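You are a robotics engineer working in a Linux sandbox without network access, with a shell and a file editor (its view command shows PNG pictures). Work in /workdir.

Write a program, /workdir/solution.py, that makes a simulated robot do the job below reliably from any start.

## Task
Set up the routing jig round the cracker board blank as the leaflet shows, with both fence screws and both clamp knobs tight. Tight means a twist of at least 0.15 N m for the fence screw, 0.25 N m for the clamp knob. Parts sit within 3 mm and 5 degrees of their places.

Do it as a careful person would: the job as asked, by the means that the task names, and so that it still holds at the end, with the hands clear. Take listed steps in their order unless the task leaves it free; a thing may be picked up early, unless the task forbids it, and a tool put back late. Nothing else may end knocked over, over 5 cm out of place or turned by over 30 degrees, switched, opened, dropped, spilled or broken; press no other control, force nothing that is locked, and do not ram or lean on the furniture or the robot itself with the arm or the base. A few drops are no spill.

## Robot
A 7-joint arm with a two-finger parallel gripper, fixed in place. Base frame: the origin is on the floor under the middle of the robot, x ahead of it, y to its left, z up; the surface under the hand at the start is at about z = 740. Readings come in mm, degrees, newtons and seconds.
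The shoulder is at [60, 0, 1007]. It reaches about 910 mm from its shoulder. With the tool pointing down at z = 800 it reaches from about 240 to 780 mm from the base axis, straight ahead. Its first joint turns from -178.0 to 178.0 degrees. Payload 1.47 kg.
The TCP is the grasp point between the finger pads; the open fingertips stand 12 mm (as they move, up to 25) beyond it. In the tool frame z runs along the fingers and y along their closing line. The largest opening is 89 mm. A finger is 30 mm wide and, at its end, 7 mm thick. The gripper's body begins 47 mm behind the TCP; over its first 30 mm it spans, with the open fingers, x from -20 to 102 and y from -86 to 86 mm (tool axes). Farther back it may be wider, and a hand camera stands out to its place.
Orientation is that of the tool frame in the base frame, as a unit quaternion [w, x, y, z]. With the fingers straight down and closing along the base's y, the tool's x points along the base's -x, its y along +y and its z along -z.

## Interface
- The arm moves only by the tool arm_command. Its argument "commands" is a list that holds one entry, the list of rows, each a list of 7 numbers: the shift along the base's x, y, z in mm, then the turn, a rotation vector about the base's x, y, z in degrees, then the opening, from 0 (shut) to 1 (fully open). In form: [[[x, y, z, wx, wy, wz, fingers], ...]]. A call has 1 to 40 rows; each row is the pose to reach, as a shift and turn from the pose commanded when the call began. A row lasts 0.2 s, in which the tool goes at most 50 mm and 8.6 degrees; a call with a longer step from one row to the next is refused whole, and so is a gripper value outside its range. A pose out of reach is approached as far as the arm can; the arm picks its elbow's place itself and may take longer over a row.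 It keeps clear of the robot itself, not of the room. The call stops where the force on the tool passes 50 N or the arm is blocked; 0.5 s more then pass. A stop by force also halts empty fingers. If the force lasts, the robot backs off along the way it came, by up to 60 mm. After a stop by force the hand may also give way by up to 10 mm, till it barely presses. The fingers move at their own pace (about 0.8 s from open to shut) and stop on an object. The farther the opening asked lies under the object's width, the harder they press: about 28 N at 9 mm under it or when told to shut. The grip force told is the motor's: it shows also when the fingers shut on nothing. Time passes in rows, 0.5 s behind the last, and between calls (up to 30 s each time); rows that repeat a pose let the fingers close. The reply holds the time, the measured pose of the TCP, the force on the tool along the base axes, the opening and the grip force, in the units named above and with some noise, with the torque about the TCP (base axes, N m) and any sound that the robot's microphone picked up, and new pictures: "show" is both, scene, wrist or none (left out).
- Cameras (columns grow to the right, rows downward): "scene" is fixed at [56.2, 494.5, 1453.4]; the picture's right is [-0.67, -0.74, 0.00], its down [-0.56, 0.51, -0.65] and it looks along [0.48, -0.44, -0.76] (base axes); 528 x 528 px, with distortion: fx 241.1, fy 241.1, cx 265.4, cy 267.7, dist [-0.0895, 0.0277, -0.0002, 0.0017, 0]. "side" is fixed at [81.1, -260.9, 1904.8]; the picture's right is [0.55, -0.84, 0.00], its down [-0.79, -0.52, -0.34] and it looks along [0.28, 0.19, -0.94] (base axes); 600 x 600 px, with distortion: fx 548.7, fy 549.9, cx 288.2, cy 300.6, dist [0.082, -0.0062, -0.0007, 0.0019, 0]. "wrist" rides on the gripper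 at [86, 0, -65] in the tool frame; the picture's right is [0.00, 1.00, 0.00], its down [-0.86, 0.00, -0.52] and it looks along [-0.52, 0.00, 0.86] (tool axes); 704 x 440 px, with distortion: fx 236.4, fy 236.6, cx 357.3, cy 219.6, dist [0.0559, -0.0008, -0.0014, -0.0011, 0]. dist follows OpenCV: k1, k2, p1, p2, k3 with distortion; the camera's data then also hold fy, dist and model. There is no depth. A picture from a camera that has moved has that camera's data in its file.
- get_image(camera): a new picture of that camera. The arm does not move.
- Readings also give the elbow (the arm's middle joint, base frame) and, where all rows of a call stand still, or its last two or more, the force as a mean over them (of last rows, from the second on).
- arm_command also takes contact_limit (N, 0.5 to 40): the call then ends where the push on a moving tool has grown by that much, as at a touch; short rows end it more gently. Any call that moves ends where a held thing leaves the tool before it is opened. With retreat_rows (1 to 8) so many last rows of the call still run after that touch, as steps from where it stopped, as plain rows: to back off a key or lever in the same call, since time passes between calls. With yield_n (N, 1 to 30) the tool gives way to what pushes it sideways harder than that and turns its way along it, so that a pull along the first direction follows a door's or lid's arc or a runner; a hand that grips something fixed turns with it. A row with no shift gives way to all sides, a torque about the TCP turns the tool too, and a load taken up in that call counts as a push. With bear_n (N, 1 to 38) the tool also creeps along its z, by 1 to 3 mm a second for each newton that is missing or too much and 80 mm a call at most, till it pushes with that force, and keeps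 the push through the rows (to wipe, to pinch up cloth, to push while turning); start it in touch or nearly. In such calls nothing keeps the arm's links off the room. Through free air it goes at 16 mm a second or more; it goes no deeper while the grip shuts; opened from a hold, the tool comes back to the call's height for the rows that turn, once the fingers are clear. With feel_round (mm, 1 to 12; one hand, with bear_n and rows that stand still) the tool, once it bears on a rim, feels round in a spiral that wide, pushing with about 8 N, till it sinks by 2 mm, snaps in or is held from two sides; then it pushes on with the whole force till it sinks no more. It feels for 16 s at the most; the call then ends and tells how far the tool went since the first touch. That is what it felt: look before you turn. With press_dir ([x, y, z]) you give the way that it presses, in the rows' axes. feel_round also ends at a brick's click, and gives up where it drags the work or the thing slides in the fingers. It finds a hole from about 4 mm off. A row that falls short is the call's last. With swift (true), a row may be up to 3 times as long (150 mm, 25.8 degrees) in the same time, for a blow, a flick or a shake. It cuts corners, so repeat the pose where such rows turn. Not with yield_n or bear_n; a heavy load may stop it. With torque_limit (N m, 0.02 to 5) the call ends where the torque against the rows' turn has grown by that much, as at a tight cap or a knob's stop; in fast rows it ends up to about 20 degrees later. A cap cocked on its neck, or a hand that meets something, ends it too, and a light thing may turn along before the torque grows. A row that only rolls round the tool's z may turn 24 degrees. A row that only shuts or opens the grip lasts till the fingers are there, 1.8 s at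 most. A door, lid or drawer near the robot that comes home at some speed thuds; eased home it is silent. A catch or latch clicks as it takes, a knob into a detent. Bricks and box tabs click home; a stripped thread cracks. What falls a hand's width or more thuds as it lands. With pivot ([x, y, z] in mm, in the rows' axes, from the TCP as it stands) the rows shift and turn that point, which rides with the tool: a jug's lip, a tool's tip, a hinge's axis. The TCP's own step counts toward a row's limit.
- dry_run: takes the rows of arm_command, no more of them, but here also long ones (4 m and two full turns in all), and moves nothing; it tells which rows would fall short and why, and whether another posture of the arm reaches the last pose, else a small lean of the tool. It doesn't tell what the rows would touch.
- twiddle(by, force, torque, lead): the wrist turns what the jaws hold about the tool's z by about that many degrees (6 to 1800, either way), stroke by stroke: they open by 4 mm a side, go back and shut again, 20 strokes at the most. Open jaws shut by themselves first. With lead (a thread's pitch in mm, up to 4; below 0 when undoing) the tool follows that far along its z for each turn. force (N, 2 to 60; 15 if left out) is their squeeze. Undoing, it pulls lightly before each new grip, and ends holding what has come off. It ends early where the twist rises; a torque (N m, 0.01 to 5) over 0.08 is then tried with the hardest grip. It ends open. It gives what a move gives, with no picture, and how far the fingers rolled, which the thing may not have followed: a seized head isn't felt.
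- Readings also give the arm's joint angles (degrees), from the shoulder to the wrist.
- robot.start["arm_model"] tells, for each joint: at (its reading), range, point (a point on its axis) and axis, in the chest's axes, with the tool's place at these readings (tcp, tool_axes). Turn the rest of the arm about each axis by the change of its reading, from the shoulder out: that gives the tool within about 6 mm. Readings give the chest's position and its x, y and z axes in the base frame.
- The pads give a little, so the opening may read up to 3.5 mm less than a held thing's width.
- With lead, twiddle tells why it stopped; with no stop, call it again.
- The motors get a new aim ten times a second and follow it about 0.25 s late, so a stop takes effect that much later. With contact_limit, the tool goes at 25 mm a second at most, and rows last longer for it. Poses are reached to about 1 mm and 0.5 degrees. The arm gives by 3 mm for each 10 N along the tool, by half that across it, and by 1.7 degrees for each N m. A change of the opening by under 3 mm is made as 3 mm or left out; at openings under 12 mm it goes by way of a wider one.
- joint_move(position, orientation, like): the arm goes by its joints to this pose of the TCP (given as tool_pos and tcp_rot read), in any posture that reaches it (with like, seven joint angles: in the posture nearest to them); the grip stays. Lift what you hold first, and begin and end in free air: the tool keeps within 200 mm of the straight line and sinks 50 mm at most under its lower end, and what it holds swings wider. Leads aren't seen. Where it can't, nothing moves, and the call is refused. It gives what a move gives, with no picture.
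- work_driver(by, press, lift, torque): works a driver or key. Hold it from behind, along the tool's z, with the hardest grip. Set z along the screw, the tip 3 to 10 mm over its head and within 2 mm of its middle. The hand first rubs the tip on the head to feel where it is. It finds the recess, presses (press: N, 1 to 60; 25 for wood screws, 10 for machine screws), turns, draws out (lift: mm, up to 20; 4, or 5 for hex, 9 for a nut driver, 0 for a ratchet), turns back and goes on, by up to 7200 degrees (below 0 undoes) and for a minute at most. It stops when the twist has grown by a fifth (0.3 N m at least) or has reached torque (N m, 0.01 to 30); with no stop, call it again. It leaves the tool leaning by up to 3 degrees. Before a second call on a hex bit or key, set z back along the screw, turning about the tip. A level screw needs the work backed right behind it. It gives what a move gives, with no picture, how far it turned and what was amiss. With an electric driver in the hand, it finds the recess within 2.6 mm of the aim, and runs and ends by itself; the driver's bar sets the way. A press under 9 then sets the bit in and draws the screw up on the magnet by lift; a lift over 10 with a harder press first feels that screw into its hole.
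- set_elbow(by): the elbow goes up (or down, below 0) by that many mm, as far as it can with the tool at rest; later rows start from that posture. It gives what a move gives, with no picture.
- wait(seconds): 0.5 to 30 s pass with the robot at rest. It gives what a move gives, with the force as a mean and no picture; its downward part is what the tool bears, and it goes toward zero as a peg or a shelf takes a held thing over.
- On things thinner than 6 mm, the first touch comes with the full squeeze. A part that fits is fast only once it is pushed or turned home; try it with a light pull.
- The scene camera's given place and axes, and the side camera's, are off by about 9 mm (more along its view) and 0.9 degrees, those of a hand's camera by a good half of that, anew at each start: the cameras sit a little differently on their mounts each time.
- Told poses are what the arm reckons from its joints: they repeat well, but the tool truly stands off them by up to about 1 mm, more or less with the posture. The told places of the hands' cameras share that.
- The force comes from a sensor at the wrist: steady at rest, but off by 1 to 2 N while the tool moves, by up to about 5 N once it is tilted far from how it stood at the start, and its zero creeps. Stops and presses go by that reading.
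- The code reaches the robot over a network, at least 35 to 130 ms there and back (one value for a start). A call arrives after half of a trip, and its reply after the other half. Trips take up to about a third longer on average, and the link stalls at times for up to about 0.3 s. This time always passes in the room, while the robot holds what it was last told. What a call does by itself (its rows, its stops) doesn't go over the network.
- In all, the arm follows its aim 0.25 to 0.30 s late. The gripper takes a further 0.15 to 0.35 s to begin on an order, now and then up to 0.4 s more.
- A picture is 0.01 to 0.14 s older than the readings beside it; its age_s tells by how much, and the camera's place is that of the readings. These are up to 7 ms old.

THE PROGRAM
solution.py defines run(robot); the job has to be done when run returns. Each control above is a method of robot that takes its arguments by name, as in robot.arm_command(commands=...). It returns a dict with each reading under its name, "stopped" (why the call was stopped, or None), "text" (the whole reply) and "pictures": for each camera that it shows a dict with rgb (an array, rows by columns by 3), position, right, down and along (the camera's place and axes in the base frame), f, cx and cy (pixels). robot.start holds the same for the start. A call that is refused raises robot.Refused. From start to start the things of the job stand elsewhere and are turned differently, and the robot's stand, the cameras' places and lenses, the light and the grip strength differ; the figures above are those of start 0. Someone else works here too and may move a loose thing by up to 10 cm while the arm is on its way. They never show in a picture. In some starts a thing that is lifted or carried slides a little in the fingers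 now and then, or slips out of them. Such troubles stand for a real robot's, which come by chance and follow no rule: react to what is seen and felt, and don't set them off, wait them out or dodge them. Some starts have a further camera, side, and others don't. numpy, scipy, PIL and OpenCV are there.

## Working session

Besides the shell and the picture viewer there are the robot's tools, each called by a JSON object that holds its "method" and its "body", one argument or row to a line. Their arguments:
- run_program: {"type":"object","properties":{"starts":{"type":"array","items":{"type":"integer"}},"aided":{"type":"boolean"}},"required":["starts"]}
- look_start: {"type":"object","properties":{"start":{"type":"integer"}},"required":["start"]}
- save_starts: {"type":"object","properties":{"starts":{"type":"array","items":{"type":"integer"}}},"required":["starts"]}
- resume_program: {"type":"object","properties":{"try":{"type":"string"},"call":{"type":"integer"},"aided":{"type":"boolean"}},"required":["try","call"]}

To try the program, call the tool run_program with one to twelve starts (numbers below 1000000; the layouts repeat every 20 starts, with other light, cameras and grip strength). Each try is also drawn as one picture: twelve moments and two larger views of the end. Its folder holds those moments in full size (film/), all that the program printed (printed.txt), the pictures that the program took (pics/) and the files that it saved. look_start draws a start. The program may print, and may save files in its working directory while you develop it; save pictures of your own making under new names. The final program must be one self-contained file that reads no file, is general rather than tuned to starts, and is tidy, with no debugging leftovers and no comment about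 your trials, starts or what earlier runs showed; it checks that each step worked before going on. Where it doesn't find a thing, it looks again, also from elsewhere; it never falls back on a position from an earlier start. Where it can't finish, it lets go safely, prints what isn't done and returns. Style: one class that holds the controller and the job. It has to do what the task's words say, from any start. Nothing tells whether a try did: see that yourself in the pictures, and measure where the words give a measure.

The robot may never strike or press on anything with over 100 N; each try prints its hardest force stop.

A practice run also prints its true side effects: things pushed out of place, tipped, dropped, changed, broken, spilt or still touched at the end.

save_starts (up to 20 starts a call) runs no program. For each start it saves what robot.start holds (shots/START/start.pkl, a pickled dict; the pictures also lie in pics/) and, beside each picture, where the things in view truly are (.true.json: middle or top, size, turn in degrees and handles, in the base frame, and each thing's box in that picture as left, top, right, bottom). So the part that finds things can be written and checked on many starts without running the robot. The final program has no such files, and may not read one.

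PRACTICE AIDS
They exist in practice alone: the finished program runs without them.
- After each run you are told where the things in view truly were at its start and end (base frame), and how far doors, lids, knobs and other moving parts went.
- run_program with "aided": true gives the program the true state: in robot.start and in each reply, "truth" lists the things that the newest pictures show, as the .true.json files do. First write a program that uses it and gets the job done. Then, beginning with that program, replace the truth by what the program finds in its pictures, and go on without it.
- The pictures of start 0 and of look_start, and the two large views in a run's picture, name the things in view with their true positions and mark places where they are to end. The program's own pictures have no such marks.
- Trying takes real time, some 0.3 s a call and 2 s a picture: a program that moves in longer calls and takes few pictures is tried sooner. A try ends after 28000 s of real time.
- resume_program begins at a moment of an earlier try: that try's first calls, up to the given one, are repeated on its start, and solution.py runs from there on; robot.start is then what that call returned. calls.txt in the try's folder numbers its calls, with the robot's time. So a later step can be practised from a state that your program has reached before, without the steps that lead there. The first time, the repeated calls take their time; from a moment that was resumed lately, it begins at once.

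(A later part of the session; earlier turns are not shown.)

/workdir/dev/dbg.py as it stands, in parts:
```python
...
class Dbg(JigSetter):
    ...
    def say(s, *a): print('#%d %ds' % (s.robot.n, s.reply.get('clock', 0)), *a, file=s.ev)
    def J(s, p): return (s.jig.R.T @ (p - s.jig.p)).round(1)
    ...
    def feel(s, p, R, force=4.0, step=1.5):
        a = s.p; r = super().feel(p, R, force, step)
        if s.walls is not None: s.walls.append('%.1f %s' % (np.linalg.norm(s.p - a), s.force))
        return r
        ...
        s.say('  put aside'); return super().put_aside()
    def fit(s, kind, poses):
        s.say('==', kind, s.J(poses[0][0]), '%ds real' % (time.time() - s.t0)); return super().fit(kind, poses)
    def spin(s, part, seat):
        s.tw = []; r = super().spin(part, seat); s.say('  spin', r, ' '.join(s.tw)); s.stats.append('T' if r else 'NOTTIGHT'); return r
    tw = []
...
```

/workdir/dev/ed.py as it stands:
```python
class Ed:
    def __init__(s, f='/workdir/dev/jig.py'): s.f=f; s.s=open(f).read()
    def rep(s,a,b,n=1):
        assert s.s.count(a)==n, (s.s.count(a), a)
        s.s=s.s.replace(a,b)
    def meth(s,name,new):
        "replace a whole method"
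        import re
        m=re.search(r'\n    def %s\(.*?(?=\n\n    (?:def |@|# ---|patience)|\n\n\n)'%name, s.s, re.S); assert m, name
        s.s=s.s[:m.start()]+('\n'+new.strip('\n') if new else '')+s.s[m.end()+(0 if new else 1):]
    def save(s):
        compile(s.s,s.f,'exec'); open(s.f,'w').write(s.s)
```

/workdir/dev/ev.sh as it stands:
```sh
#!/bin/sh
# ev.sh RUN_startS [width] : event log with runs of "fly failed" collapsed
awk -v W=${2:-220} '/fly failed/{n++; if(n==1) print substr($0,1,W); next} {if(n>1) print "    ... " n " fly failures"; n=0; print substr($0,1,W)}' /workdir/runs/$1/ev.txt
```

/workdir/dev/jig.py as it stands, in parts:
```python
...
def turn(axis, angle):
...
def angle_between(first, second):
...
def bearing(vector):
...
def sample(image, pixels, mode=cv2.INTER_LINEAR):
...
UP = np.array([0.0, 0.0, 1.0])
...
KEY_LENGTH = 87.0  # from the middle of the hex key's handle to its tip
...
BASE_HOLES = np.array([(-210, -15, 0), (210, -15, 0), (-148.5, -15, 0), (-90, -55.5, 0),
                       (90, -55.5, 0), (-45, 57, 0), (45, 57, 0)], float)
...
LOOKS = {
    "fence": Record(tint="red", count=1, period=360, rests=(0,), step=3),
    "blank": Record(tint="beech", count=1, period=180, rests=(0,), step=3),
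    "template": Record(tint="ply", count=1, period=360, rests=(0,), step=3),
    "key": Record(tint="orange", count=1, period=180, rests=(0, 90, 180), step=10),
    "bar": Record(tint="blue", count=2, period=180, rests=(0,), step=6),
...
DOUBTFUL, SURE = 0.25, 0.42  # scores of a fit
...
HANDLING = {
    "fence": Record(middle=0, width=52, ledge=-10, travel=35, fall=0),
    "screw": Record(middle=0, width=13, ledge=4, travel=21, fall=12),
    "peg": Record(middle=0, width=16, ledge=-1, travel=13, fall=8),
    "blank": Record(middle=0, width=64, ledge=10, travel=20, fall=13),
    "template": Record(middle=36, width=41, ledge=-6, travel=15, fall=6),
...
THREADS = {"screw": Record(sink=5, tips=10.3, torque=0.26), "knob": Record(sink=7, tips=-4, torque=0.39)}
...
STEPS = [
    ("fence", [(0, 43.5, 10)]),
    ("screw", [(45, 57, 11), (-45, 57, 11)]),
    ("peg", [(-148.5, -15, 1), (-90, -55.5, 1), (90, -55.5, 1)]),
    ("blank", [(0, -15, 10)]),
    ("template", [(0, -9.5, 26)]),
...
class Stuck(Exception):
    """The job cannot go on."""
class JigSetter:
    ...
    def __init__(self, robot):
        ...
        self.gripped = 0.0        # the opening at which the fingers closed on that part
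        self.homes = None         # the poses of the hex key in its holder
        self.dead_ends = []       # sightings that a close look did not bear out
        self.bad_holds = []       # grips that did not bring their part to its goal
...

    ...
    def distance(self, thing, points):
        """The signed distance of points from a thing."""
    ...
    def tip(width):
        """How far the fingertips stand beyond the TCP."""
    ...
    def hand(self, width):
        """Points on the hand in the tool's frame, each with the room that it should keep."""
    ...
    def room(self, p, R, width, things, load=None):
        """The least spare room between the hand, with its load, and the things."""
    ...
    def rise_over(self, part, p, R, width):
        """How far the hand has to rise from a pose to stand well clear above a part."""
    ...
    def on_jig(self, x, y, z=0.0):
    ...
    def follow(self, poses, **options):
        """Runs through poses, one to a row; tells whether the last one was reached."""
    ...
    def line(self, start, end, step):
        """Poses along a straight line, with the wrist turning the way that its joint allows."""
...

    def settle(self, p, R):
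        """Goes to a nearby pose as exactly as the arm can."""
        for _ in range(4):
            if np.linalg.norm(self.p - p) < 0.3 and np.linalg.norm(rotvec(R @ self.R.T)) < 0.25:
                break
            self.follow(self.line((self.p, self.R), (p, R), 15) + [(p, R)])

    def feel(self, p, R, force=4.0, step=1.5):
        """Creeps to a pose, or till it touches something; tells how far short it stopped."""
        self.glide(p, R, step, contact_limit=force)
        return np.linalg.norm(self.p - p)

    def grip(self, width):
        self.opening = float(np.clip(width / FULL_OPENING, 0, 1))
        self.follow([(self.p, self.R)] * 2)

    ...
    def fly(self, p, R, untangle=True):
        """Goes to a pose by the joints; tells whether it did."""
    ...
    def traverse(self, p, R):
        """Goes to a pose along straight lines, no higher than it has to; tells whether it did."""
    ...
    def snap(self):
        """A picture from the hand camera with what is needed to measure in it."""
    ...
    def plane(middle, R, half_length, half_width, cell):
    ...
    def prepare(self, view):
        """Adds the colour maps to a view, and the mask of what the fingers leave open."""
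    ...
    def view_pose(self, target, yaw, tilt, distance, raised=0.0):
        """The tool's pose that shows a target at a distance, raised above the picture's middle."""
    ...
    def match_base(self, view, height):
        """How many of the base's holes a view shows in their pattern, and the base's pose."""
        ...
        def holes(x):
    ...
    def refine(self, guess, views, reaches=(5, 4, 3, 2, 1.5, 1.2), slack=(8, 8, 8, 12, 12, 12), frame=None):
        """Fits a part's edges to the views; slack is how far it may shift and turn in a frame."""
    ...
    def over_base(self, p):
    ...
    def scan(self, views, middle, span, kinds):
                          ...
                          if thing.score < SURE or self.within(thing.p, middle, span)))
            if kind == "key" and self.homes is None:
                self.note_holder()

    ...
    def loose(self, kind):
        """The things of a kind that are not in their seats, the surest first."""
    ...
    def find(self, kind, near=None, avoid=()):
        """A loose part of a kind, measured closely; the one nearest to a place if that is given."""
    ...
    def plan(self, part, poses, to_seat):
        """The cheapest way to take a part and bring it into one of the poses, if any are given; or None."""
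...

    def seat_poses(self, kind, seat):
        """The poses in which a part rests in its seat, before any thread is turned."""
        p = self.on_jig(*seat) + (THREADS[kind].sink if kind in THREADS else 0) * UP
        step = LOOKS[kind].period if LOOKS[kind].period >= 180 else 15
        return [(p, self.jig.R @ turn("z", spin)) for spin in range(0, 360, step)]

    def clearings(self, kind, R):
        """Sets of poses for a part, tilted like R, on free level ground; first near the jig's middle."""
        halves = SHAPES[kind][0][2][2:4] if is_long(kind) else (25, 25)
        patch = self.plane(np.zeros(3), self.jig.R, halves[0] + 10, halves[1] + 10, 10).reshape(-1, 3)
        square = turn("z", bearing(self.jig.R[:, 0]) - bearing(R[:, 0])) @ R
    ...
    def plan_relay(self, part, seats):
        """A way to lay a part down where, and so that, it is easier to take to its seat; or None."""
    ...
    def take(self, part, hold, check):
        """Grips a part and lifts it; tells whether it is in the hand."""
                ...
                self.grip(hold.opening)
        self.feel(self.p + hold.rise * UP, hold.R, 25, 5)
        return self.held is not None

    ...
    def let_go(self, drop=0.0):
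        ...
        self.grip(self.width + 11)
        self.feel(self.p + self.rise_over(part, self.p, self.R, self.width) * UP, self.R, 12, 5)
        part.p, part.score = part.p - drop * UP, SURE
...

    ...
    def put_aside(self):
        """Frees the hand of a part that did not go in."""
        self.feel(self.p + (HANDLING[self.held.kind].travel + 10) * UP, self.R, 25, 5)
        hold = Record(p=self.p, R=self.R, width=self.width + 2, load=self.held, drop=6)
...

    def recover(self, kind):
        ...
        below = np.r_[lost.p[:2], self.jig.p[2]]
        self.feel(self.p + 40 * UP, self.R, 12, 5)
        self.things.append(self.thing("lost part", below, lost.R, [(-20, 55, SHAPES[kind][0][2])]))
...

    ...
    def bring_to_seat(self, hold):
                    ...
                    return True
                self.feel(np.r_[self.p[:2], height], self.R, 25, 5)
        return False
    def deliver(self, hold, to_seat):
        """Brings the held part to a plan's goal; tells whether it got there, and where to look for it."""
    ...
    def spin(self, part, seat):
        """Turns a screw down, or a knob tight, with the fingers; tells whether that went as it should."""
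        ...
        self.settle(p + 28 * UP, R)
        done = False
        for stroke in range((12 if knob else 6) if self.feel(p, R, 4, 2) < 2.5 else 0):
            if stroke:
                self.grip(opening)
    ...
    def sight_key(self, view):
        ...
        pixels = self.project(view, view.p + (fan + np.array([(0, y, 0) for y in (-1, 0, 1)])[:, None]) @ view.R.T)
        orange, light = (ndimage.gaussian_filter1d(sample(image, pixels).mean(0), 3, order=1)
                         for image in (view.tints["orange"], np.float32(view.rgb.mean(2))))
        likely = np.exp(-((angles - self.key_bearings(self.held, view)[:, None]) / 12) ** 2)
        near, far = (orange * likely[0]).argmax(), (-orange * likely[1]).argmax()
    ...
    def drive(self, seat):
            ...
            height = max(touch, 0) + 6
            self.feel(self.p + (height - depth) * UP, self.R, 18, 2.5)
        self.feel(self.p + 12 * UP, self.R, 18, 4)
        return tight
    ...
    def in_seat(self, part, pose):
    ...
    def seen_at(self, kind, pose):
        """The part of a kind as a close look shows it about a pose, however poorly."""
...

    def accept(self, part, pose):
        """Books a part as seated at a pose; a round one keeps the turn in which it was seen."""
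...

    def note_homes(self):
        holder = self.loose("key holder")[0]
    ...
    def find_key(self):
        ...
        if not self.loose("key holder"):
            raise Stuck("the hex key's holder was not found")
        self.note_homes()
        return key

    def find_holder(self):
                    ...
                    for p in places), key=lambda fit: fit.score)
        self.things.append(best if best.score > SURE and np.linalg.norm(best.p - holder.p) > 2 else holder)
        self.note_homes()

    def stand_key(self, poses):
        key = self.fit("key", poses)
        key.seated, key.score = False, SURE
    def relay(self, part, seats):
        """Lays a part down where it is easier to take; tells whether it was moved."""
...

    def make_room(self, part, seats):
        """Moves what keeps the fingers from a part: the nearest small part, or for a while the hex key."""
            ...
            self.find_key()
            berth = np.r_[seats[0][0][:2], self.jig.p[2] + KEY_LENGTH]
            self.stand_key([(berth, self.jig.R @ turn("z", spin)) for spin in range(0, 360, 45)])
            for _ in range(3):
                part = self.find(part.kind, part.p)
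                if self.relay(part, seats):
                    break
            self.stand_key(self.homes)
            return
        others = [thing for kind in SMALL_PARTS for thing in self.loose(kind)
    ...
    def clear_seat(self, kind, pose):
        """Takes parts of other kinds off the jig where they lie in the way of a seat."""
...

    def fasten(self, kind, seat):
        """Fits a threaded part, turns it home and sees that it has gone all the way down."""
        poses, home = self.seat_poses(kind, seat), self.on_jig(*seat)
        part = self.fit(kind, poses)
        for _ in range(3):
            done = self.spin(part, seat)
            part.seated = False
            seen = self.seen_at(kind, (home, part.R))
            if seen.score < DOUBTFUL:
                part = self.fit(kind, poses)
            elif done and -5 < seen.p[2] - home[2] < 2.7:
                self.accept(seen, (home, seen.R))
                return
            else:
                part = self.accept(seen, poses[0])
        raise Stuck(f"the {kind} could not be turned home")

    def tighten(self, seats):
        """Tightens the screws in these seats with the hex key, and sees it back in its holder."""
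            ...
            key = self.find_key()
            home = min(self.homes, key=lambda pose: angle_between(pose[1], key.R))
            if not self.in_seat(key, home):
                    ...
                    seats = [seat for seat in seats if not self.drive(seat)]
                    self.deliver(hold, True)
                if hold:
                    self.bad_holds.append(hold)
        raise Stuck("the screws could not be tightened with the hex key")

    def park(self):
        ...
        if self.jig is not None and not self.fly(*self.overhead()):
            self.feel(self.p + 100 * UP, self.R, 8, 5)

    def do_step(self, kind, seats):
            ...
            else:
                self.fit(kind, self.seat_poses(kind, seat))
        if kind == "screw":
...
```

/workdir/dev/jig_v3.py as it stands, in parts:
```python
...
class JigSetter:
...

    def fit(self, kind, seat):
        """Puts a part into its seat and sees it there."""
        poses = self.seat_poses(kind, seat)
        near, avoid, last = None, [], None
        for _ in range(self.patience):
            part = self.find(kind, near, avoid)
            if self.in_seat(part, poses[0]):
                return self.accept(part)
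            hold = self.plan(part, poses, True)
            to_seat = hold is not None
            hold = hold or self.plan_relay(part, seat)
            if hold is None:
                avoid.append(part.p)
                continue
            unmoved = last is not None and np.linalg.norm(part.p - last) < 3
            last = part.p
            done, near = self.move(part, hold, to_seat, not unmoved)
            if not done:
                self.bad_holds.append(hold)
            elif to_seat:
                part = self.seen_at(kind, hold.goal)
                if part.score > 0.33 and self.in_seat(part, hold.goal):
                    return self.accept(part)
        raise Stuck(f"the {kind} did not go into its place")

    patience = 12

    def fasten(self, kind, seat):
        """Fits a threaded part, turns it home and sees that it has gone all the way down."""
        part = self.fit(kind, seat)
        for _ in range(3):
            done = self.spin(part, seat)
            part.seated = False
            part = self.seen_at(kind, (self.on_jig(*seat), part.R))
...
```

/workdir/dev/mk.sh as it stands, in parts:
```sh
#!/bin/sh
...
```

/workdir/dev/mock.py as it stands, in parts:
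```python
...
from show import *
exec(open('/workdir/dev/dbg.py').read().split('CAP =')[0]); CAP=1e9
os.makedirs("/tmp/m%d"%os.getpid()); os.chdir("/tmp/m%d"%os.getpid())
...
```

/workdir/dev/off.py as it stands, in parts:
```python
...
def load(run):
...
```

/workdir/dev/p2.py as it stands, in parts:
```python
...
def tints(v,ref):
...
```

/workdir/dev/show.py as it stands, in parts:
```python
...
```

View /workdir/pics/a.png

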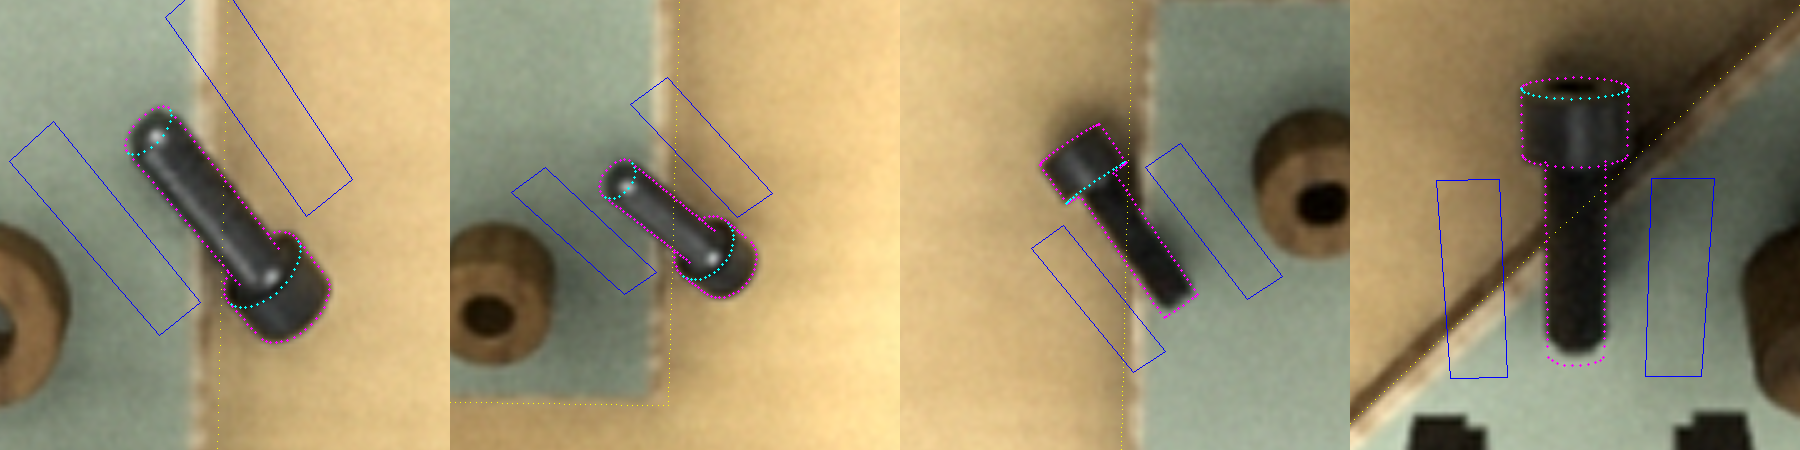

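```bash
cd /workdir/dev; cat > o90.py <<'E'
from show import *
LOOKS['base']=Record(tint='ply',count=1,period=360,rests=(0,),step=3)
for run in sys.argv[1:]:
    s,V,D=load(run); J=lambda p:(s.jig.R.T@(p-s.jig.p)).round(1); out=[]; t0=time.time()
    for k,(n,kind,pose,st) in enumerate(D['seens']):
        s.things,s.floors=pickle.loads(st); base=s.floors.pop(0)
        r=s.refine(base,[V[n],V[n+1]],slack=(8,8,.02,.02,.02,3))
        out.append('%s %.1f,%.1f,%.2f:%.2f'%(kind[:2],*J(r.p)[:2],bearing(s.jig.R.T@r.R[:,0]),r.score))
    print(run,'%.1fs'%((time.time()-t0)/len(out)),' | '.join(out))
E
python o90.py 028_start601 028_start612 028_start600 028_start607 028_start614 028_start617
```

```text
028_start601 0.3s fe -0.3,-0.4,0.10:0.58 | sc -0.1,-0.2,0.12:0.74 | sc 0.5,-0.3,-0.13:0.71 | sc -3.7,2.9,0.27:0.64
028_start612 0.3s fe 0.3,-0.3,-0.11:0.73 | sc 0.1,-0.7,-0.05:0.74 | sc 0.1,-0.4,-0.05:0.72 | sc 0.1,-0.5,0.11:0.69 | sc -12.6,-3.2,-0.03:0.13
028_start600 0.2s fe 0.0,-0.2,-0.05:0.79 | sc -0.1,-0.1,-0.11:0.82 | sc -0.1,-0.2,-0.12:0.80 | sc -0.4,-0.2,0.02:0.89 | sc -0.3,-0.4,-0.10:0.89 | pe 0.2,0.2,-0.06:0.82 | pe 0.1,0.3,-0.01:0.67 | pe -0.2,0.5,-0.07:0.68 | bl 1.6,0.1,-0.01:0.82 | te -0.1,0.3,0.04:0.83 | po 0.3,0.2,0.05:0.83 | po -0.4,0.0,-0.00:0.76 | ba 0.4,0.2,0.02:0.80 | ba -0.3,0.8,-0.04:0.68 | kn 0.6,-0.5,0.05:0.82 | kn 0.7,-0.7,-0.01:0.81 | kn -0.5,0.4,-0.05:0.68 | kn -0.6,0.4,-0.04:0.82
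028_start607 0.2s fe -0.4,-0.3,0.06:0.75 | sc -0.0,0.0,-0.09:0.65 | sc -0.2,-0.2,-0.23:0.81 | sc -0.1,-0.5,-0.13:0.83 | sc -0.1,-0.3,-0.12:0.85 | pe 0.5,-0.3,0.07:0.79 | pe 0.5,-0.4,-0.12:0.68 | pe -0.1,-0.0,-0.07:0.76 | bl 1.0,0.2,-0.20:0.79 | te 0.9,0.1,-0.13:0.80 | po 0.5,-0.2,-0.13:0.78 | po -0.4,-0.3,0.06:0.73 | ba 0.7,-0.4,-0.11:0.74 | ba -0.2,-0.1,0.10:0.57 | kn 0.3,-0.1,-0.04:0.79 | kn 0.5,-0.9,-0.01:0.80 | kn -0.5,0.1,-0.09:0.70 | kn -0.5,0.4,-0.13:0.69
028_start614 0.2s fe -0.3,-0.2,0.12:0.80 | sc -0.4,-0.2,-0.04:0.74 | sc -0.1,-0.2,-0.15:0.74 | sc 0.2,-0.5,-0.21:0.82 | sc 0.0,-0.2,-0.07:0.85 | pe 0.5,0.1,0.09:0.77 | pe 0.9,0.3,-0.06:0.74 | pe -0.4,0.5,-0.12:0.66 | bl -1.9,-0.1,-0.25:0.73 | te -1.7,-0.2,-0.26:0.68 | po 1.2,-0.1,-0.17:0.82 | po -0.9,-0.2,0.06:0.76 | ba 1.3,-0.6,-0.16:0.72 | ba -0.7,0.2,0.07:0.59 | kn 1.1,0.2,0.06:0.79 | kn 1.2,-0.9,-0.13:0.71 | kn -1.1,-0.8,0.02:0.73 | kn -0.9,-0.3,-0.05:0.78
028_start617 0.2s fe -0.6,-0.2,0.05:0.81 | sc -0.4,0.5,-0.00:0.73 | sc -0.9,0.1,-0.02:0.79 | sc 0.1,0.4,-0.18:0.78 | sc 0.1,0.2,-0.23:0.84 | ke -1.7,2.3,-0.23:0.43 | pe 1.2,0.9,-0.09:0.76 | pe 1.5,0.6,-0.07:0.77 | pe 0.7,0.9,-0.05:0.71 | bl 1.9,0.7,-0.21:0.82 | te 1.4,0.7,-0.24:0.80 | po 1.8,0.3,-0.10:0.75 | po -0.3,0.4,0.16:0.60 | ba 1.8,0.2,-0.10:0.84 | ba 0.0,1.3,-0.08:0.64 | kn 1.8,-0.2,-0.01:0.79 | kn 1.5,0.5,-0.04:0.82 | kn 0.1,1.0,-0.05:0.64 | kn -0.4,1.1,-0.09:0.78
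```

```bash
cd /workdir/dev; cp jig.py jig_v9.py; cat > e11.py <<'E'
from ed import Ed
e=Ed()
# the base as something that can be fitted
e.rep('''    "leaflet foot": Record(tint="paper", count=1, period=180, rests=(0,), step=3),
}
SCANNED = [kind for kind in LOOKS if kind not in ("key holder", "leaflet foot")]''',
'''    "leaflet foot": Record(tint="paper", count=1, period=180, rests=(0,), step=3),
    "base": Record(tint="ply", count=1, period=360, rests=(0,), step=3),
}
SCANNED = [kind for kind in LOOKS if kind not in ("key holder", "leaflet foot", "base")]''')
e.rep('''        return (self.distance(other, points) < (-1 if other.kind in LOOKS else -3)).mean() > 0.12''',
'''        depth = 1 if other.kind in SCANNED + ["key holder"] else 3
        return (self.distance(other, points) < -depth).mean() > 0.12''')
e.rep('''    def calibrate(self):
        """Measures the base's pose and the camera's mount together, on the base's holes."""
        views, away = [], bearing(self.jig.R[:, 1])
        for x, yaw, tilt in ((-90, -110, 0), (110, -80, 18), (-100, -50, -30), (0, -25, 15), (0, 0, -15),
                             (100, 50, -30), (0, 70, -40), (-110, 80, 18), (90, 110, 0)):
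            pose = self.view_pose(self.on_jig(x, -15), away + yaw, tilt, 250, 5)
            if self.fly(pose.p, pose.R):
                views.append(self.snap())
''','''    def base_views(self):
        self.grip(0)
        views, away = [], bearing(self.jig.R[:, 1])
        for x, yaw, tilt in ((-90, -110, 0), (110, -80, 18), (-100, -50, -30), (0, -25, 15), (0, 0, -15),
                             (100, 50, -30), (0, 70, -40), (-110, 80, 18), (90, 110, 0)):
            pose = self.view_pose(self.on_jig(x, -15), away + yaw, tilt, 250, 5)
            if self.room(pose.p, pose.R, 0, self.things) > 14 and self.fly(pose.p, pose.R):
                views.append(self.snap())
        return views

    def calibrate(self):
        """Measures the base's pose and the camera's mount together, on the base's holes."""
        views = self.base_views()
''')
e.rep('''        for view in views:
            self.prepare(view)
        return views

''','''        for view in views:
            self.prepare(view)
        return views

    def measure_base(self, views):
        """The base as its edges show it, about where it was or some way off."""
        base, floors, slack = self.jig, self.floors, (8, 8, 0.02, 0.02, 0.02, 3)
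        self.floors = floors[1:]
        fit = self.refine(base, views, slack=slack)
        if fit.score < 0.6:
            guesses = [self.thing("base", p, turn("z", yaw) @ base.R) for yaw in range(-6, 7, 3)
                       for p in self.plane(base.p, base.R, 30, 30, 10).reshape(-1, 3)]
            guesses += filter(None, (self.match_base(view, base.p[2])[1] for view in views))
            rough = max((self.refine(guess, views[::3], (5, 4, 3, 2), slack) for guess in guesses),
                        key=lambda one: one.score)
            fit = max(fit, self.refine(rough, views, slack=slack), key=lambda one: one.score)
        self.floors = floors
        return fit

    def follow_base(self, *riders):
        """Tells whether the base has been pushed; if so, all that is on it is moved along."""
        base = self.jig
        fit = self.measure_base(self.base_views())
        origin, change = base.p, fit.R @ base.R.T
        shift = np.linalg.norm(fit.p - origin + BASE_HOLES[:2] @ (fit.R - base.R).T, axis=1).max()
        if fit.score < SURE or shift < 1.2:
            return False
        for thing in [base, *riders] + [thing for thing in self.things
                                        if self.over_base(thing.p) and thing.kind != "beside the table"]:
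            thing.p, thing.R = fit.p + change @ (thing.p - origin), change @ thing.R
        return True

''')
e.save()
E
python e11.py; cat > o91.py <<'E'
from show import *
import glob,os
for d in sorted(glob.glob('/workdir/runs/028_start*'))+sorted(glob.glob('/workdir/runs/027_start*'))[:6]:
    run=os.path.basename(d); s,V,D=load(run)
    n,m,sp,k,st=D['scans'][0]; s.things,s.floors=pickle.loads(st); s.jig=s.floors[0]
    vs=[V[i] for i in n[:9]]; t0=time.time(); b=s.jig
    r=s.measure_base(vs); J=lambda p:(b.R.T@(p-b.p)).round(1)
    print(run,J(r.p),'%.2f %.2f %.1fs'%(bearing(b.R.T@r.R[:,0]),r.score,time.time()-t0), 'room',[round(s.room(v.p,v.R,0,s.things)) for v in vs],end=' ')
    if run[-1] in '17':
        t0=time.time(); s.jig=s.floors[0]=s.thing('base',b.p+(17,-23,0),turn('z',4.4)@b.R); s.match_base=lambda v,h:(0,None)
        r=s.measure_base(vs); print('| shifted',J(r.p),'%.2f %.2f %.1fs'%(bearing(b.R.T@r.R[:,0]),r.score,time.time()-t0),end='')
    print()
E
python o91.py
```

```text
028_start600 [ 0.2 -0.1 -0. ] -0.02 0.70 0.2s room [50, 50, 50, 36, 50, 50, 50, 50, 50] 
028_start601 [ 0.3 -0.1 -0. ] -0.01 0.51 18.5s room [50, 50, 50, 50, 50, 50, 50, 50, 50] | shifted [ 0.3 -0.1 -0. ] -0.01 0.51 14.1s
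028_start602 [ 0.2  0.  -0. ] 0.02 0.58 17.9s room [50, 50, 50, 50, 50, 50, 50, 50, 50] 
028_start607 [ 0.2 -0.1 -0. ] -0.06 0.67 0.3s room [50, 50, 50, 50, 50, 50, 50, 50, 50] | shifted [ 0.2 -0.1 -0. ] -0.06 0.67 17.9s
028_start611 [ 0. -0. -0.] 0.01 0.62 0.3s room [50, 50, 50, 50, 50, 50, 50, 50, 50] | shifted [-0. -0. -0.] 0.01 0.62 15.7s
028_start612 [ 0.2 -0.2 -0. ] 0.01 0.66 0.3s room [50, 50, 50, 50, 50, 50, 50, 50, 50] 
028_start614 [ 0.  -0.1 -0. ] -0.03 0.65 0.3s room [50, 50, 50, 50, 50, 50, 50, 50, 50] 
028_start615 [ 0.2 -0.1 -0. ] 0.00 0.70 0.5s room [50, 50, 50, 50, 50, 50, 50, 50, 50] 
028_start616 [-0. -0. -0.] -0.03 0.67 0.5s room [50, 50, 50, 50, 50, 50, 50, 50, 50] 
028_start617 [ 0.2  0.  -0. ] -0.03 0.66 0.5s room [50, 50, 50, 50, 50, 50, 50, 50, 50] | shifted [ 0.2  0.  -0. ] -0.03 0.66 15.0s
028_start618 [-0.2 -0.1 -0. ] -0.04 0.67 0.3s room [50, 50, 50, 50, 50, 50, 50, 50, 50] 
028_start619 [ 0.2 -0.1 -0. ] -0.04 0.70 0.5s room [50, 50, 50, 50, 50, 50, 50, 50, 50] 
027_start500 [ 0.1 -0.1 -0. ] 0.01 0.59 23.3s room [50, 50, 50, 45, 50, 50, 50, 50, 50] 
027_start502 [ 0.1 -0.1 -0. ] 0.00 0.59 19.8s room [50, 50, 50, 50, 50, 50, 50, 50, 50] 
027_start503 [ 0.3 -0.1 -0. ] -0.04 0.62 0.4s room [50, 50, 50, 50, 50, 50, 50, 50, 50] 
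027_start504 [ 0.1 -0.2 -0. ] -0.03 0.69 0.3s room [50, 50, 50, 50, 50, 50, 50, 50, 50] 
027_start505 [ 0.3 -0.2 -0. ] -0.03 0.65 0.4s room [50, 50, 50, 50, 50, 50, 50, 50, 50] 
027_start506 [ 0.2 -0.2 -0. ] -0.06 0.67 0.3s room [50, 50, 50, 50, 50, 50, 50, 50, 50] 
```

```bash
cd /workdir/dev; cat > e12.py <<'E'
from ed import Ed
e=Ed()
e.meth('settle','''
    def settle(self, p, R):
        """Goes to a nearby pose as exactly as the arm can, but does not press on against something."""
        limit = np.linalg.norm(self.force) + 5
        for _ in range(4):
            there = np.linalg.norm(self.p - p) < 0.3 and angle_between(R, self.R) < 0.25
            if there or np.linalg.norm(self.force) > limit:
                break
            self.follow(self.line((self.p, self.R), (p, R), 15) + [(p, R)])
''')
e.rep('''    def grip(self, width):
''','''    def rise(self, height, force=12.0, step=5.0):
        """Lifts the hand. Coming off a support feels like a touch, so it goes on unless it is held back."""
        p = self.p + height * UP
        for _ in range(3):
            if self.feel(p, self.R, force, step) < 3 or self.force[2] < -8:
                break

    def grip(self, width):
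''')
e.rep('self.feel(self.p + hold.rise * UP, hold.R, 25, 5)','self.rise(hold.rise, 25)')
e.rep('self.feel(self.p + self.rise_over(part, self.p, self.R, self.width) * UP, self.R, 12, 5)','self.rise(self.rise_over(part, self.p, self.R, self.width))')
e.rep('self.feel(self.p + (HANDLING[self.held.kind].travel + 10) * UP, self.R, 25, 5)','self.rise(HANDLING[self.held.kind].travel + 10, 25)')
e.rep('self.feel(self.p + 40 * UP, self.R, 12, 5)','self.rise(40)',2)
e.rep('self.feel(np.r_[self.p[:2], height], self.R, 25, 5)','self.rise(height - self.p[2], 25)')
e.rep('self.feel(self.p + (height - depth) * UP, self.R, 18, 2.5)','self.rise(height - depth, 18, 2.5)')
e.rep('self.feel(self.p + 12 * UP, self.R, 18, 4)','self.rise(12, 18)')
e.rep('self.feel(self.p + 100 * UP, self.R, 8, 5)','self.rise(100, 8)')
e.rep('''        done = False
        for stroke in range((12 if knob else 6) if self.feel(p, R, 4, 2) < 2.5 else 0):
''','''        astride, done = self.feel(p + (0 if knob else 3) * UP, R, 4, 2) < 2.5, False
        if astride and not knob:
            self.feel(p - 4 * UP, R, 3, 0.7)
            p[2] = self.p[2] + 2  # just clear of the fence
        for stroke in range((12 if knob else 6) if astride else 0):
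''')
e.rep('''        orange, light = (ndimage.gaussian_filter1d(sample(image, pixels).mean(0), 3, order=1)
                         for image in (view.tints["orange"], np.float32(view.rgb.mean(2))))
''','''        handle = ndimage.grey_closing(sample(view.tints["orange"], pixels).mean(0), 65)  # its top mirrors the hand
        orange, light = (ndimage.gaussian_filter1d(profile, 3, order=1)
                         for profile in (handle, sample(view.rgb, pixels).mean((0, 2))))
''')
e.meth('seat_poses','''
    def seat_poses(self, kind, seat):
        """The poses in which a part rests in a seat, before any thread is turned; no seat means the key's holder."""
        if seat is None:
            holder = self.loose("key holder")[0]
            return [(holder.p + KEY_LENGTH * UP, turn("z", spin) @ holder.R) for spin in (0, 180)]
        p = self.on_jig(*seat) + (THREADS[kind].sink if kind in THREADS else 0) * UP
        step = 45 if kind == "key" else LOOKS[kind].period if LOOKS[kind].period >= 180 else 15
        return [(p, self.jig.R @ turn("z", spin)) for spin in range(0, 360, step)]
''')
e.rep('''        self.homes = None         # the poses of the hex key in its holder
''','''        self.key_used = False     # whether the hex key may have left its holder
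''')
e.rep('if kind == "key" and self.homes is None:','if kind == "key" and not self.key_used:')
e.meth('note_homes','')
e.rep('''            raise Stuck("the hex key's holder was not found")
        self.note_homes()
''','''            raise Stuck("the hex key's holder was not found")
        self.key_used = True
''')
e.rep(''' > 2 else holder)
        self.note_homes()
''',''' > 2 else holder)
''')
e.rep('''    def stand_key(self, poses):
        key = self.fit("key", poses)''','''    def stand_key(self, seat=None):
        key = self.fit("key", seat)''')
e.rep('''    def make_room(self, part, seats):''','''    def make_room(self, part, seat):''')
e.rep('''            berth = np.r_[seats[0][0][:2], self.jig.p[2] + KEY_LENGTH]
            self.stand_key([(berth, self.jig.R @ turn("z", spin)) for spin in range(0, 360, 45)])
''','''            self.stand_key((*seat[:2], KEY_LENGTH))
''')
e.rep('''                if self.relay(part, seats):
                    break
            self.stand_key(self.homes)
''','''                if self.relay(part, self.seat_poses(part.kind, seat)):
                    break
            self.stand_key()
''')
e.rep('''    def accept(self, part, pose):''','''    def check_seat(self, kind, pose):
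        """The part that is seen about a seat, and the seat's pose, which goes with the base if that was pushed."""
        seat, part = self.thing(kind, *pose), self.seen_at(kind, pose)
        amiss = part.score < 0.35 or (kind != "key" and np.linalg.norm((part.p - seat.p)[:2]) > 1.6)
        if amiss and self.over_base(seat.p) and self.follow_base(seat):
            part = self.seen_at(kind, (seat.p, seat.R))
        return part, (seat.p, seat.R)

    def accept(self, part, pose):''')
e.meth('fit','''
    def fit(self, kind, seat):
        """Puts a part into a seat and sees it there."""
        near, avoid, last = None, [], None
        for _ in range(12):
            poses = self.seat_poses(kind, seat)
            self.clear_seat(kind, poses[0])
            part = self.find(kind, near, avoid)
            if self.in_seat(part, poses[0]):
                return self.accept(part, poses[0])
            hold = self.plan(part, poses, True)
            to_seat = hold is not None
            hold = hold or self.plan_relay(part, poses)
            if hold is None:
                if any(np.linalg.norm(part.p - p) < 12 for p in avoid):
                    self.make_room(part, seat)
                avoid.append(part.p)
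                continue
            unmoved = last is not None and np.linalg.norm(part.p - last) < 3
            last, taken = part.p, self.take(part, hold, not unmoved)
            done, near = self.deliver(hold, to_seat) if taken else (False, part.p)
            if not done:
                self.bad_holds.append(hold)
                if unmoved:
                    avoid.append(part.p)
            if to_seat and np.linalg.norm((near - hold.goal[0])[:2]) < 25:
                part, pose = self.check_seat(kind, hold.goal)
                if part.score > 0.3 and self.in_seat(part, pose):
                    return self.accept(part, pose)
            elif to_seat and taken:
                self.follow_base()
        raise Stuck(f"the {kind} did not go into its place")
''')
e.meth('fasten','''
    def fasten(self, kind, seat):
        """Fits a threaded part, turns it home and sees that it has gone all the way down."""
        part = self.fit(kind, seat)
        for _ in range(3):
            done = self.spin(part, seat)
            part.seated = False
            seen, (home, _) = self.check_seat(kind, (self.on_jig(*seat), part.R))
            if seen.score < DOUBTFUL:
                part = self.fit(kind, seat)
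            elif done and -5 < seen.p[2] - home[2] < 2.7:
                self.accept(seen, (home, seen.R))
                return
            else:
                part = self.accept(seen, self.seat_poses(kind, seat)[0])
        raise Stuck(f"the {kind} could not be turned home")
''')
e.rep('home = min(self.homes, key=','home = min(self.seat_poses("key", None), key=')
e.rep('''                self.stand_key(self.homes)
''','''                self.stand_key()
''')
e.rep('''                    self.deliver(hold, True)
                if hold:''','''                    self.deliver(hold, True)
                    if seats:
                        self.follow_base()
                if hold:''')
e.rep('self.fit(kind, self.seat_poses(kind, seat))','self.fit(kind, seat)')
e.save()
d=Ed('/workdir/dev/dbg.py')
d.rep('''    def fit(s, kind, poses):
        s.say('==', kind, s.J(poses[0][0]), '%ds real' % (time.time() - s.t0)); return super().fit(kind, poses)''','''    def fit(s, kind, seat):
        s.say('==', kind, seat, '%ds real' % (time.time() - s.t0)); return super().fit(kind, seat)
    def measure_base(s, views):
        r = super().measure_base(views); s.say('  BASE', views[0].n, len(views), s.d(r)); s.stats.append('base%.0f' % np.linalg.norm(r.p - s.jig.p)); return r
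    def rise(s, height, *a):
        n, z = s.robot.n, s.p[2]; super().rise(height, *a)
        if s.robot.n - n > 1 or s.p[2] < z + height - 3: s.say('   RISE', s.robot.n - n, '%.1f of %.1f' % (s.p[2] - z, height), s.force)
    def lower_onto(s, hold):
        s.walls = []; r = super().lower_onto(hold)
        if not r or s.p[2] > hold.p[2] + 2: s.say('   lower', r, s.p - hold.p, s.walls)
        s.walls = None; return r''')
d.rep("s.tw = []; r = super().spin(part, seat); s.say('  spin', r, ' '.join(s.tw))","s.tw = []; s.spinning = s.on_jig(*seat)[2] + THREADS[part.kind].tips + s.tip(HANDLING[part.kind].width); r = super().spin(part, seat); s.say('  spin', r, ' '.join(s.tw)); s.spinning = None")
d.rep("        if s.walls is not None: s.walls.append(","        if getattr(s, 'spinning', None) and step == 0.7: s.tw.append('touch %.1f' % (s.p[2] - s.spinning))\n        if s.walls is not None: s.walls.append(")
d.save()
E
python e12.py; grep -n "homes\|key_used" jig.py dbg.py mock.py; cat ../runs/02[78]_start*/ev.txt | grep "seen_at" | grep -v " key " | python -c "
import sys,re,numpy as np
n=0
for l in sys.stdin:
    sc=float(l.split()[5]); m=np.array(l.split('miss')[1].strip(' []\n').split(),float); n+=1
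    if sc<0.35 or np.hypot(*m[:2])>1.6: print(l.strip()[:110])
print(n)"
```

```text
jig.py:201:        self.key_used = False     # whether the hex key may have left its holder
jig.py:1074:            if kind == "key" and not self.key_used:
jig.py:1811:        self.key_used = True
#1399 2154s  seen_at 15 knob 0.75 [-176.1  -13.3   60.2] t2 y114.3  miss [-0.1  1.7 -0.8]
#165 341s  seen_at 1 screw 0.63 [42.9 57.3 15.2] t7 y0.0  miss [-2.1  0.3 -0.8]
#179 344s  seen_at 1 screw 0.62 [43.3 57.4 16.2] t5 y3.0  miss [-1.7  0.4  0.2]
#299 526s  seen_at 3 screw 0.21 [-49.5  58.2  17.6] t3 y-88.5  miss [-4.5  1.2  1.6]
#359 665s  seen_at 4 screw 0.00 [-45.4  57.    5. ] t2 y-88.9  miss [-0.4 -0.  -6. ]
#179 343s  seen_at 1 screw 0.60 [42.6 57.5 16.7] t5 y30.9  miss [-2.4  0.5  0.7]
#324 615s  seen_at 3 screw 0.61 [-46.2  58.6  16.9] t5 y-29.1  miss [-1.2  1.6  0.9]
348
```

```bash
cd /workdir/dev; cat > x602.py <<'E'
def run(robot):
    D = pickle.load(open('/workdir/runs/028_start602/log.pkl', 'rb'))
    robot.start = {**D['start'], **robot.start}
    s = Dbg(robot); s.mount = D['mount']; s.cast = D['cast']
    s.things, s.floors = pickle.loads(D['scans'][4][4]); s.opening = 0.0; s.jig = s.floors[0]
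    low = s.lower_onto
    def lower(hold):
        note = s.note
        def n(r):
            note(r); s.say('     at', s.p - hold.p, 'dR %.1f' % angle_between(s.R, hold.R), s.force, r['torque'], s.joints); return r
        s.note = n; r = low(hold); del s.note
        if not r: robot.get_image(camera='scene'); s.snap()
        return r
    s.lower_onto = lower
    try: s.fasten('screw', (-45, 57, 11))
    except Exception: traceback.print_exc(file=s.ev)
    finally: s.save()
E
cd ..; sh dev/mk.sh dev/x602.py; cd dev; timeout 500 python mock.py 028_start600 028_start619
```

```text
#90 0s    fly failed [45.  57.  84.3] [542.8 -54.3  53.5] tilt 20 wr 55 0
#90 0s   take FAILED
#90 0s    fly failed [45.  57.  84.3] [542.8 -54.3  53.5] tilt 20 wr 55 0
#90 0s   take FAILED
#90 0s    fly failed [45.  57.  84.3] [542.8 -54.3  53.5] tilt 20 wr 55 0
#90 0s   take FAILED
#209 0s   drive (45, 57, 11) arc 25 tilt 30
#221 0s   drive (-45, 57, 11) arc 25 tilt 30
028_start600 125s fe 3 sc> sc 3 T notaken notaken notaken notaken notaken notaken notaken notaken notaken notaken notaken notaken STUCK:the screw did not go into its place pe 3 pe 3 pe 3 bl 3 te 3 po 3 po> po> po 3 ba 3 ba 3 kn 3 T kn 3 T
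028_start619 62s fe 3 sc 3 T noplan noplan ke 3 NOWALL sc> ke 3 NOWALL sc 3 T D D ke 3 NOWALL pe 3 pe 3 pe 3 bl 3 te 3 po 3 po 3 ba 3 ba 3 kn 3 T kn 3 T
```

{"method": "resume_program", "body": {
  "try": "028_start602",
  "call": 233,
  "aided": true
}}

```text
start 602: the program ran to its end; ended at 744 s after 155 calls; force stops 0; side effects: none; picture: runs/030_start602/film.png
truly, at the start (base frame, mm): routing jig base middle [463.0, 329.0, 783.0], turned -45.0 degrees; drilled fence middle [64.0, 501.0, 759.0], turned -42.0 degrees; stop peg middle [493.0, 75.0, 754.0], turned 28.0 degrees; stop peg middle [806.0, 105.0, 763.0], turned -135.0 degrees; stop peg middle [651.0, -86.0, 763.0], turned 23.0 degrees; cracker board blank middle [130.0, 574.0, 759.0], turned -42.0 degrees; trough template middle [215.0, 667.0, 767.0], turned -42.0 degrees; heel post middle [651.0, 67.0, 772.0], turned 172.0 degrees; hold-down bar middle [686.0, 99.0, 757.0], turned -45.0 degrees; heel post middle [602.0, 103.0, 772.0], turned -50.0 degrees; hold-down bar middle [739.0, 152.0, 757.0], turned -45.0 degrees; fence screw middle [679.0, -134.0, 754.0], turned -104.0 degrees; fence screw middle [745.0, -163.0, 751.0], turned -82.0 degrees; clamp knob middle [546.0, -45.0, 756.0], turned 145.0 degrees; clamp knob middle [774.0, -6.0, 762.0], turned -159.0 degrees; second routing jig parts board middle [725.0, 32.0, 764.0], turned -45.0 degrees
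truly, at the end (base frame, mm): routing jig base middle [463.0, 329.0, 783.0], turned -45.0 degrees; drilled fence middle [494.0, 360.0, 770.0], turned -45.0 degrees; stop peg middle [493.0, 75.0, 754.0], turned 28.0 degrees; stop peg middle [806.0, 105.0, 763.0], turned -135.0 degrees; stop peg middle [649.0, -86.0, 763.0], turned 23.0 degrees; cracker board blank middle [130.0, 574.0, 759.0], turned -42.0 degrees; trough template middle [215.0, 667.0, 767.0], turned -42.0 degrees; heel post middle [651.0, 68.0, 772.0], turned 172.0 degrees; hold-down bar middle [685.0, 100.0, 757.0], turned -45.0 degrees; heel post middle [602.0, 104.0, 772.0], turned -50.0 degrees; hold-down bar middle [739.0, 152.0, 757.0], turned -45.0 degrees; fence screw middle [535.0, 337.0, 771.0], turned -66.0 degrees; fence screw middle [472.0, 401.0, 771.0], turned 118.0 degrees; clamp knob middle [546.0, -45.0, 756.0], turned 145.0 degrees; clamp knob middle [773.0, -6.0, 762.0], turned -159.0 degrees; leaflet middle [641.0, 496.0, 873.0], turned -42.0 degrees
```

```bash
cd /workdir; sh dev/ev.sh 030_start602 210; grep -n "==\|inspect\|find\|take cost\|failed" /tmp/ev_028_start600.txt | sed -n 8,16p | cut -c1-200; sh dev/ev.sh 028_start600 200 | sed -n '/-45.  57.  16/,$p' | head -8
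```

```text
#0 451s == screw (-45, 57, 11) 0s real
#7 463s  inspect 0 screw 0.77 [ 546.5 -149.1   -8.8] t114 y-68.4 err [-1.   1.1 -0.6] t110
#7 463s   take cost 26.5 tilt -30 wr 78 open 23/7 load [-19.   -0.   20.9] drop 0.0 gap 0.9 -> tilt 1 wr 49 [  0. -55.   6.]
#15 507s      at [-0.3  0.   5. ] dR 0.3 [ 0.2 -0.1 -0.3] [0.04, 0.02, 0.03] [ -22.6   59.8    2.4   60.3   32.1   61.9 -102.1]
#16 508s      at [ 0.4 -0.4  3.7] dR 0.5 [ 0.4 -0.1  0. ] [0.01, 0.05, 0.03] [ -22.3   59.8    2.1   60.4   31.9   61.5 -101.5]
#17 509s      at [-0.   1.1  4.7] dR 0.2 [ 0.2  0.  -0.2] [0.02, 0.02, 0.01] [ -22.6   59.8    2.5   60.4   32.    61.9 -102.1]
#18 510s      at [ 0.4 -0.4  3.7] dR 0.3 [0.1 0.3 0. ] [-0.03, 0.02, 0.0] [ -22.7   60.2    2.5   59.9   32.    62.  -102.1]
#19 511s      at [-0.6  0.3  3.8] dR 0.6 [ 0.3  0.1 -0.2] [0.0, 0.04, 0.02] [ -22.6   59.     2.5   62.    32.4   60.4 -102.5]
#20 514s      at [ 1.  -0.2 -1. ] dR 0.6 [1.5 0.1 0.9] [0.05, 0.03, 0.0] [ -22.6   61.1    2.4   58.7   31.6   62.4 -101.8]
#21 515s      at [-0.1 -0.2 -0.3] dR 0.3 [ 2.2  0.9 -0.2] [0.01, 0.0, -0.03] [ -22.6   59.9    2.5   61.    32.1   60.8 -102.2]
#22 516s      at [-0.1 -0.3 -0.1] dR 0.3 [ 1.8  1.1 -0.2] [0.01, 0.0, -0.03] [ -22.6   59.9    2.5   61.    32.1   60.8 -102.2]
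#23 517s      at [-0.5  0.   0.2] dR 0.4 [2.7 0.2 0.3] [0.03, 0.02, -0.01] [ -22.6   59.9    2.6   60.9   32.    61.1 -102.5]
#24 518s      at [-0.4  0.1  0.1] dR 0.4 [1.  0.2 0.1] [0.04, 0.01, 0.0] [ -22.6   60.5    2.5   59.8   31.8   62.  -102. ]
#25 519s   gripped 6.0 off [-0.  -0.6  0.3] F [ 1.6 -1.7  0.7]
#40 549s  inspect 1 screw 0.76 [ -1.5 -55.5   5.6] t83 y22.6 err [-1.1  1.2 -0.2] t83
#40 549s   take cost 16.5 tilt -55 wr 50 open 29/13 load [-3.9  0.  32.7] drop 7.2 gap 1.0 -> tilt 28 wr 56 [-45.  57.  16.]
#48 565s      at [ 0.1 -0.4  4.7] dR 0.3 [ 0.5  0.2 -0.2] [0.01, 0.04, 0.05] [  17.8   15.4    0.9  142.1   95.4   49.1 -152.5]
#49 566s      at [ 0.1 -0.3  3.9] dR 0.4 [0.6 0.3 0.2] [-0.04, 0.05, 0.07] [  17.6   16.     0.8  141.7   94.5   49.7 -152.1]
#50 568s      at [-0.2  0.3  4.2] dR 0.1 [ 0.5  0.2 -0.4] [0.04, 0.04, 0.06] [  17.7   15.7    0.9  141.9   95.1   49.3 -152.4]
#51 569s      at [-0.1  0.1  4.1] dR 0.1 [ 0.5  0.2 -0.3] [0.03, 0.04, 0.05] [  17.7   15.7    0.9  141.9   95.1   49.3 -152.4]
#52 571s      at [ 0.3 -0.6 -1.1] dR 0.1 [ 0.6  0.4 -0.1] [0.02, 0.04, 0.06] [  17.6   16.7    0.9  141.6   95.5   49.4 -153.2]
#53 572s      at [-0.3  0.9  0. ] dR 0.1 [ 0.6  0.2 -0.2] [0.02, 0.04, 0.07] [  17.7   16.5    1.   141.7   95.7   49.3 -153.1]
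#54 573s      at [ 0.3 -0.6  0.1] dR 0.1 [ 0.4  0.2 -0.4] [0.03, 0.04, 0.05] [  17.6   16.5    0.9  141.6   95.4   49.4 -153.1]
#55 574s      at [-0.7  0.1  0.1] dR 0.5 [ 0.7  0.4 -0.1] [-0.01, 0.06, 0.08] [  17.8   16.2    1.   141.9   96.    49.  -153.6]
#56 575s      at [ 0.8 -0.1 -0.9] dR 0.1 [ 0.2  0.1 -0.1] [0.0, 0.02, 0.03] [  17.6   16.7    0.9  141.5   95.6   49.4 -153.2]
#57 577s   gripped 12.7 off [ 0.8 -0.2 -0.8] F [0.3 0.  0.5]
#80 609s   insert True [0.2 0.1 16.3][-0 -0 -0] [0.2 0.1 16.3][0 -0 -0] [0.2 0.1 6.9][0 -0 0]
#87 623s  seen_at 0 screw 0.46 [-45.5  57.   15.1] t2 y-14.4 err [-1.9  0.9 -1.7] t0 miss [-0.5 -0.  -0.9]
#149 731s   spin True touch -1.5 -0.01 [-257 w13.3>13.3 T0.01] -0.01 [-301 w13.3>13.3 T0.01] -0.01 [-300 w13.3>13.3 T0.01] 0.00 [-301 w12.7>12.7 T0.01] -0.01 [-299 w11.6>12.7 T0.12] 0.00 [-300 w12.7>12.7 T0.09]
#155 743s  seen_at 1 screw 0.53 [-45.7  56.8  10.5] t2 y-14.7 err [-2.1  1.  -1.3] t0 miss [-0.7 -0.2 -0.5]
11:#34 0s   take cost 17.0 tilt 20 wr -125 open 29/13 load [-7.6  0.  28.6] drop 10.2 gap 1.3 -> tilt -63 wr -94 [45. 57. 16.]
15:#90 0s == screw (-45, 57, 11) 22s real
16:#90 0s  find screw 0.78 [542.2 -71.3  -5.4] t83 y60.6 
17:#90 0s   take cost 20.1 tilt 20 wr 55 open 20/13 load [-7.6  0.  28.6] drop 10.2 gap 1.3 -> tilt -63 wr 57 [-45.  57.  16.]
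18:#90 0s    fly failed [45.  57.  84.3] [542.8 -54.3  53.5] tilt 20 wr 55 0
20:#90 0s  find screw 0.78 [542.2 -71.3  -5.4] t83 y60.6 
21:#90 0s   take cost 24.1 tilt 20 wr 55 open 20/13 load [-7.6  0.  28.6] drop 10.2 gap 1.3 -> tilt -63 wr 57 [-45.  57.  16.]
22:#90 0s    fly failed [45.  57.  84.3] [542.8 -54.3  53.5] tilt 20 wr 55 0
24:#90 0s  find screw 0.78 [542.2 -71.3  -5.4] t83 y60.6 
#245 458s == screw [-45.  57.  16.] 825s real
#253 470s  inspect 4 screw 0.83 [542.2 -71.4  -5.4] t83 y51.7 
#253 470s   take cost 19.8 tilt 20 wr 55 open 20/13 load [-7.6  0.  28.6] drop 10.2 gap 1.3 -> tilt -63 wr 59 [-45.  57.  16.]
#269 496s   gripped 12.8 off [-0.5  0.6  0.1] F [-0.7 -0.2  0.1]
#293 530s   insert True [0.7 0.1 16.5][-0 -1 -0] [0.7 0.1 16.5][-1 -1 -0] [0.9 0.1 10.2][-0 -0 2]
#300 545s  seen_at 3 screw 0.77 [-45.1  56.9  15.2] t1 y149.7  miss [-0.1 -0.1 -0.8]
#361 656s   spin True 0.00 [-294 w12.8>12.8 T-0.01] 0.00 [-300 w12.8>12.8 T-0.02] -0.01 [-300 w12.8>12.8 T-0.01] -0.01 [-301 w12.8>12.8 T-0.02] 0.00 [-300 w12.8>13.2 T0.10] 0.00 [-300 w13.2>12.8 T0.08
#366 665s  seen_at 4 screw 0.49 [-45.7  57.1  10.8] t1 y147.8  miss [-0.7  0.1 -0.2]
```

```bash
cd /workdir/dev; python - <<'E'
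from ed import Ed
e=Ed()
e.rep('''        if not self.fly(above, hold.R):
            return False
        self.grip(hold.opening)''','''        if not (self.fly(above, hold.R) or self.traverse(above, hold.R)):
            return False
        self.grip(hold.opening)''')
e.save()
E
sed -n 352,366p ../runs/028_start612/calls.txt; cat > x612.py <<'E'
def run(robot):
    D = pickle.load(open('/workdir/runs/028_start612/log.pkl', 'rb'))
    robot.start = {**D['start'], **robot.start}
    s = Dbg(robot); s.mount = D['mount']; s.cast = D['cast']
    n, kind, pose, st = D['seens'][4]
    s.things, s.floors = pickle.loads(st); s.opening = 0.0; s.jig = s.floors[0]
    try:
        seen, (home, _) = s.check_seat(kind, pose); s.say(s.d(seen), home, s.jig.p)
        s.accept(seen, (home, seen.R))
        s.tighten(STEPS[1][1]); s.fit('peg', STEPS[2][1][0])
    except Exception: traceback.print_exc(file=s.ev)
    finally: s.save()
E
cd ..; sh dev/mk.sh dev/x612.py
```

```text
352 659.2 s joint_move
353 660.0 s arm_command
354 665.0 s joint_move
355 665.8 s arm_command
356 666.8 s arm_command
357 667.9 s joint_move
358 668.7 s arm_command
359 670.1 s joint_move
360 671.0 s arm_command
361 674.9 s joint_move
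362 675.7 s arm_command
363 678.1 s arm_command
364 681.4 s joint_move
365 682.2 s arm_command
366 684.5 s joint_move
```

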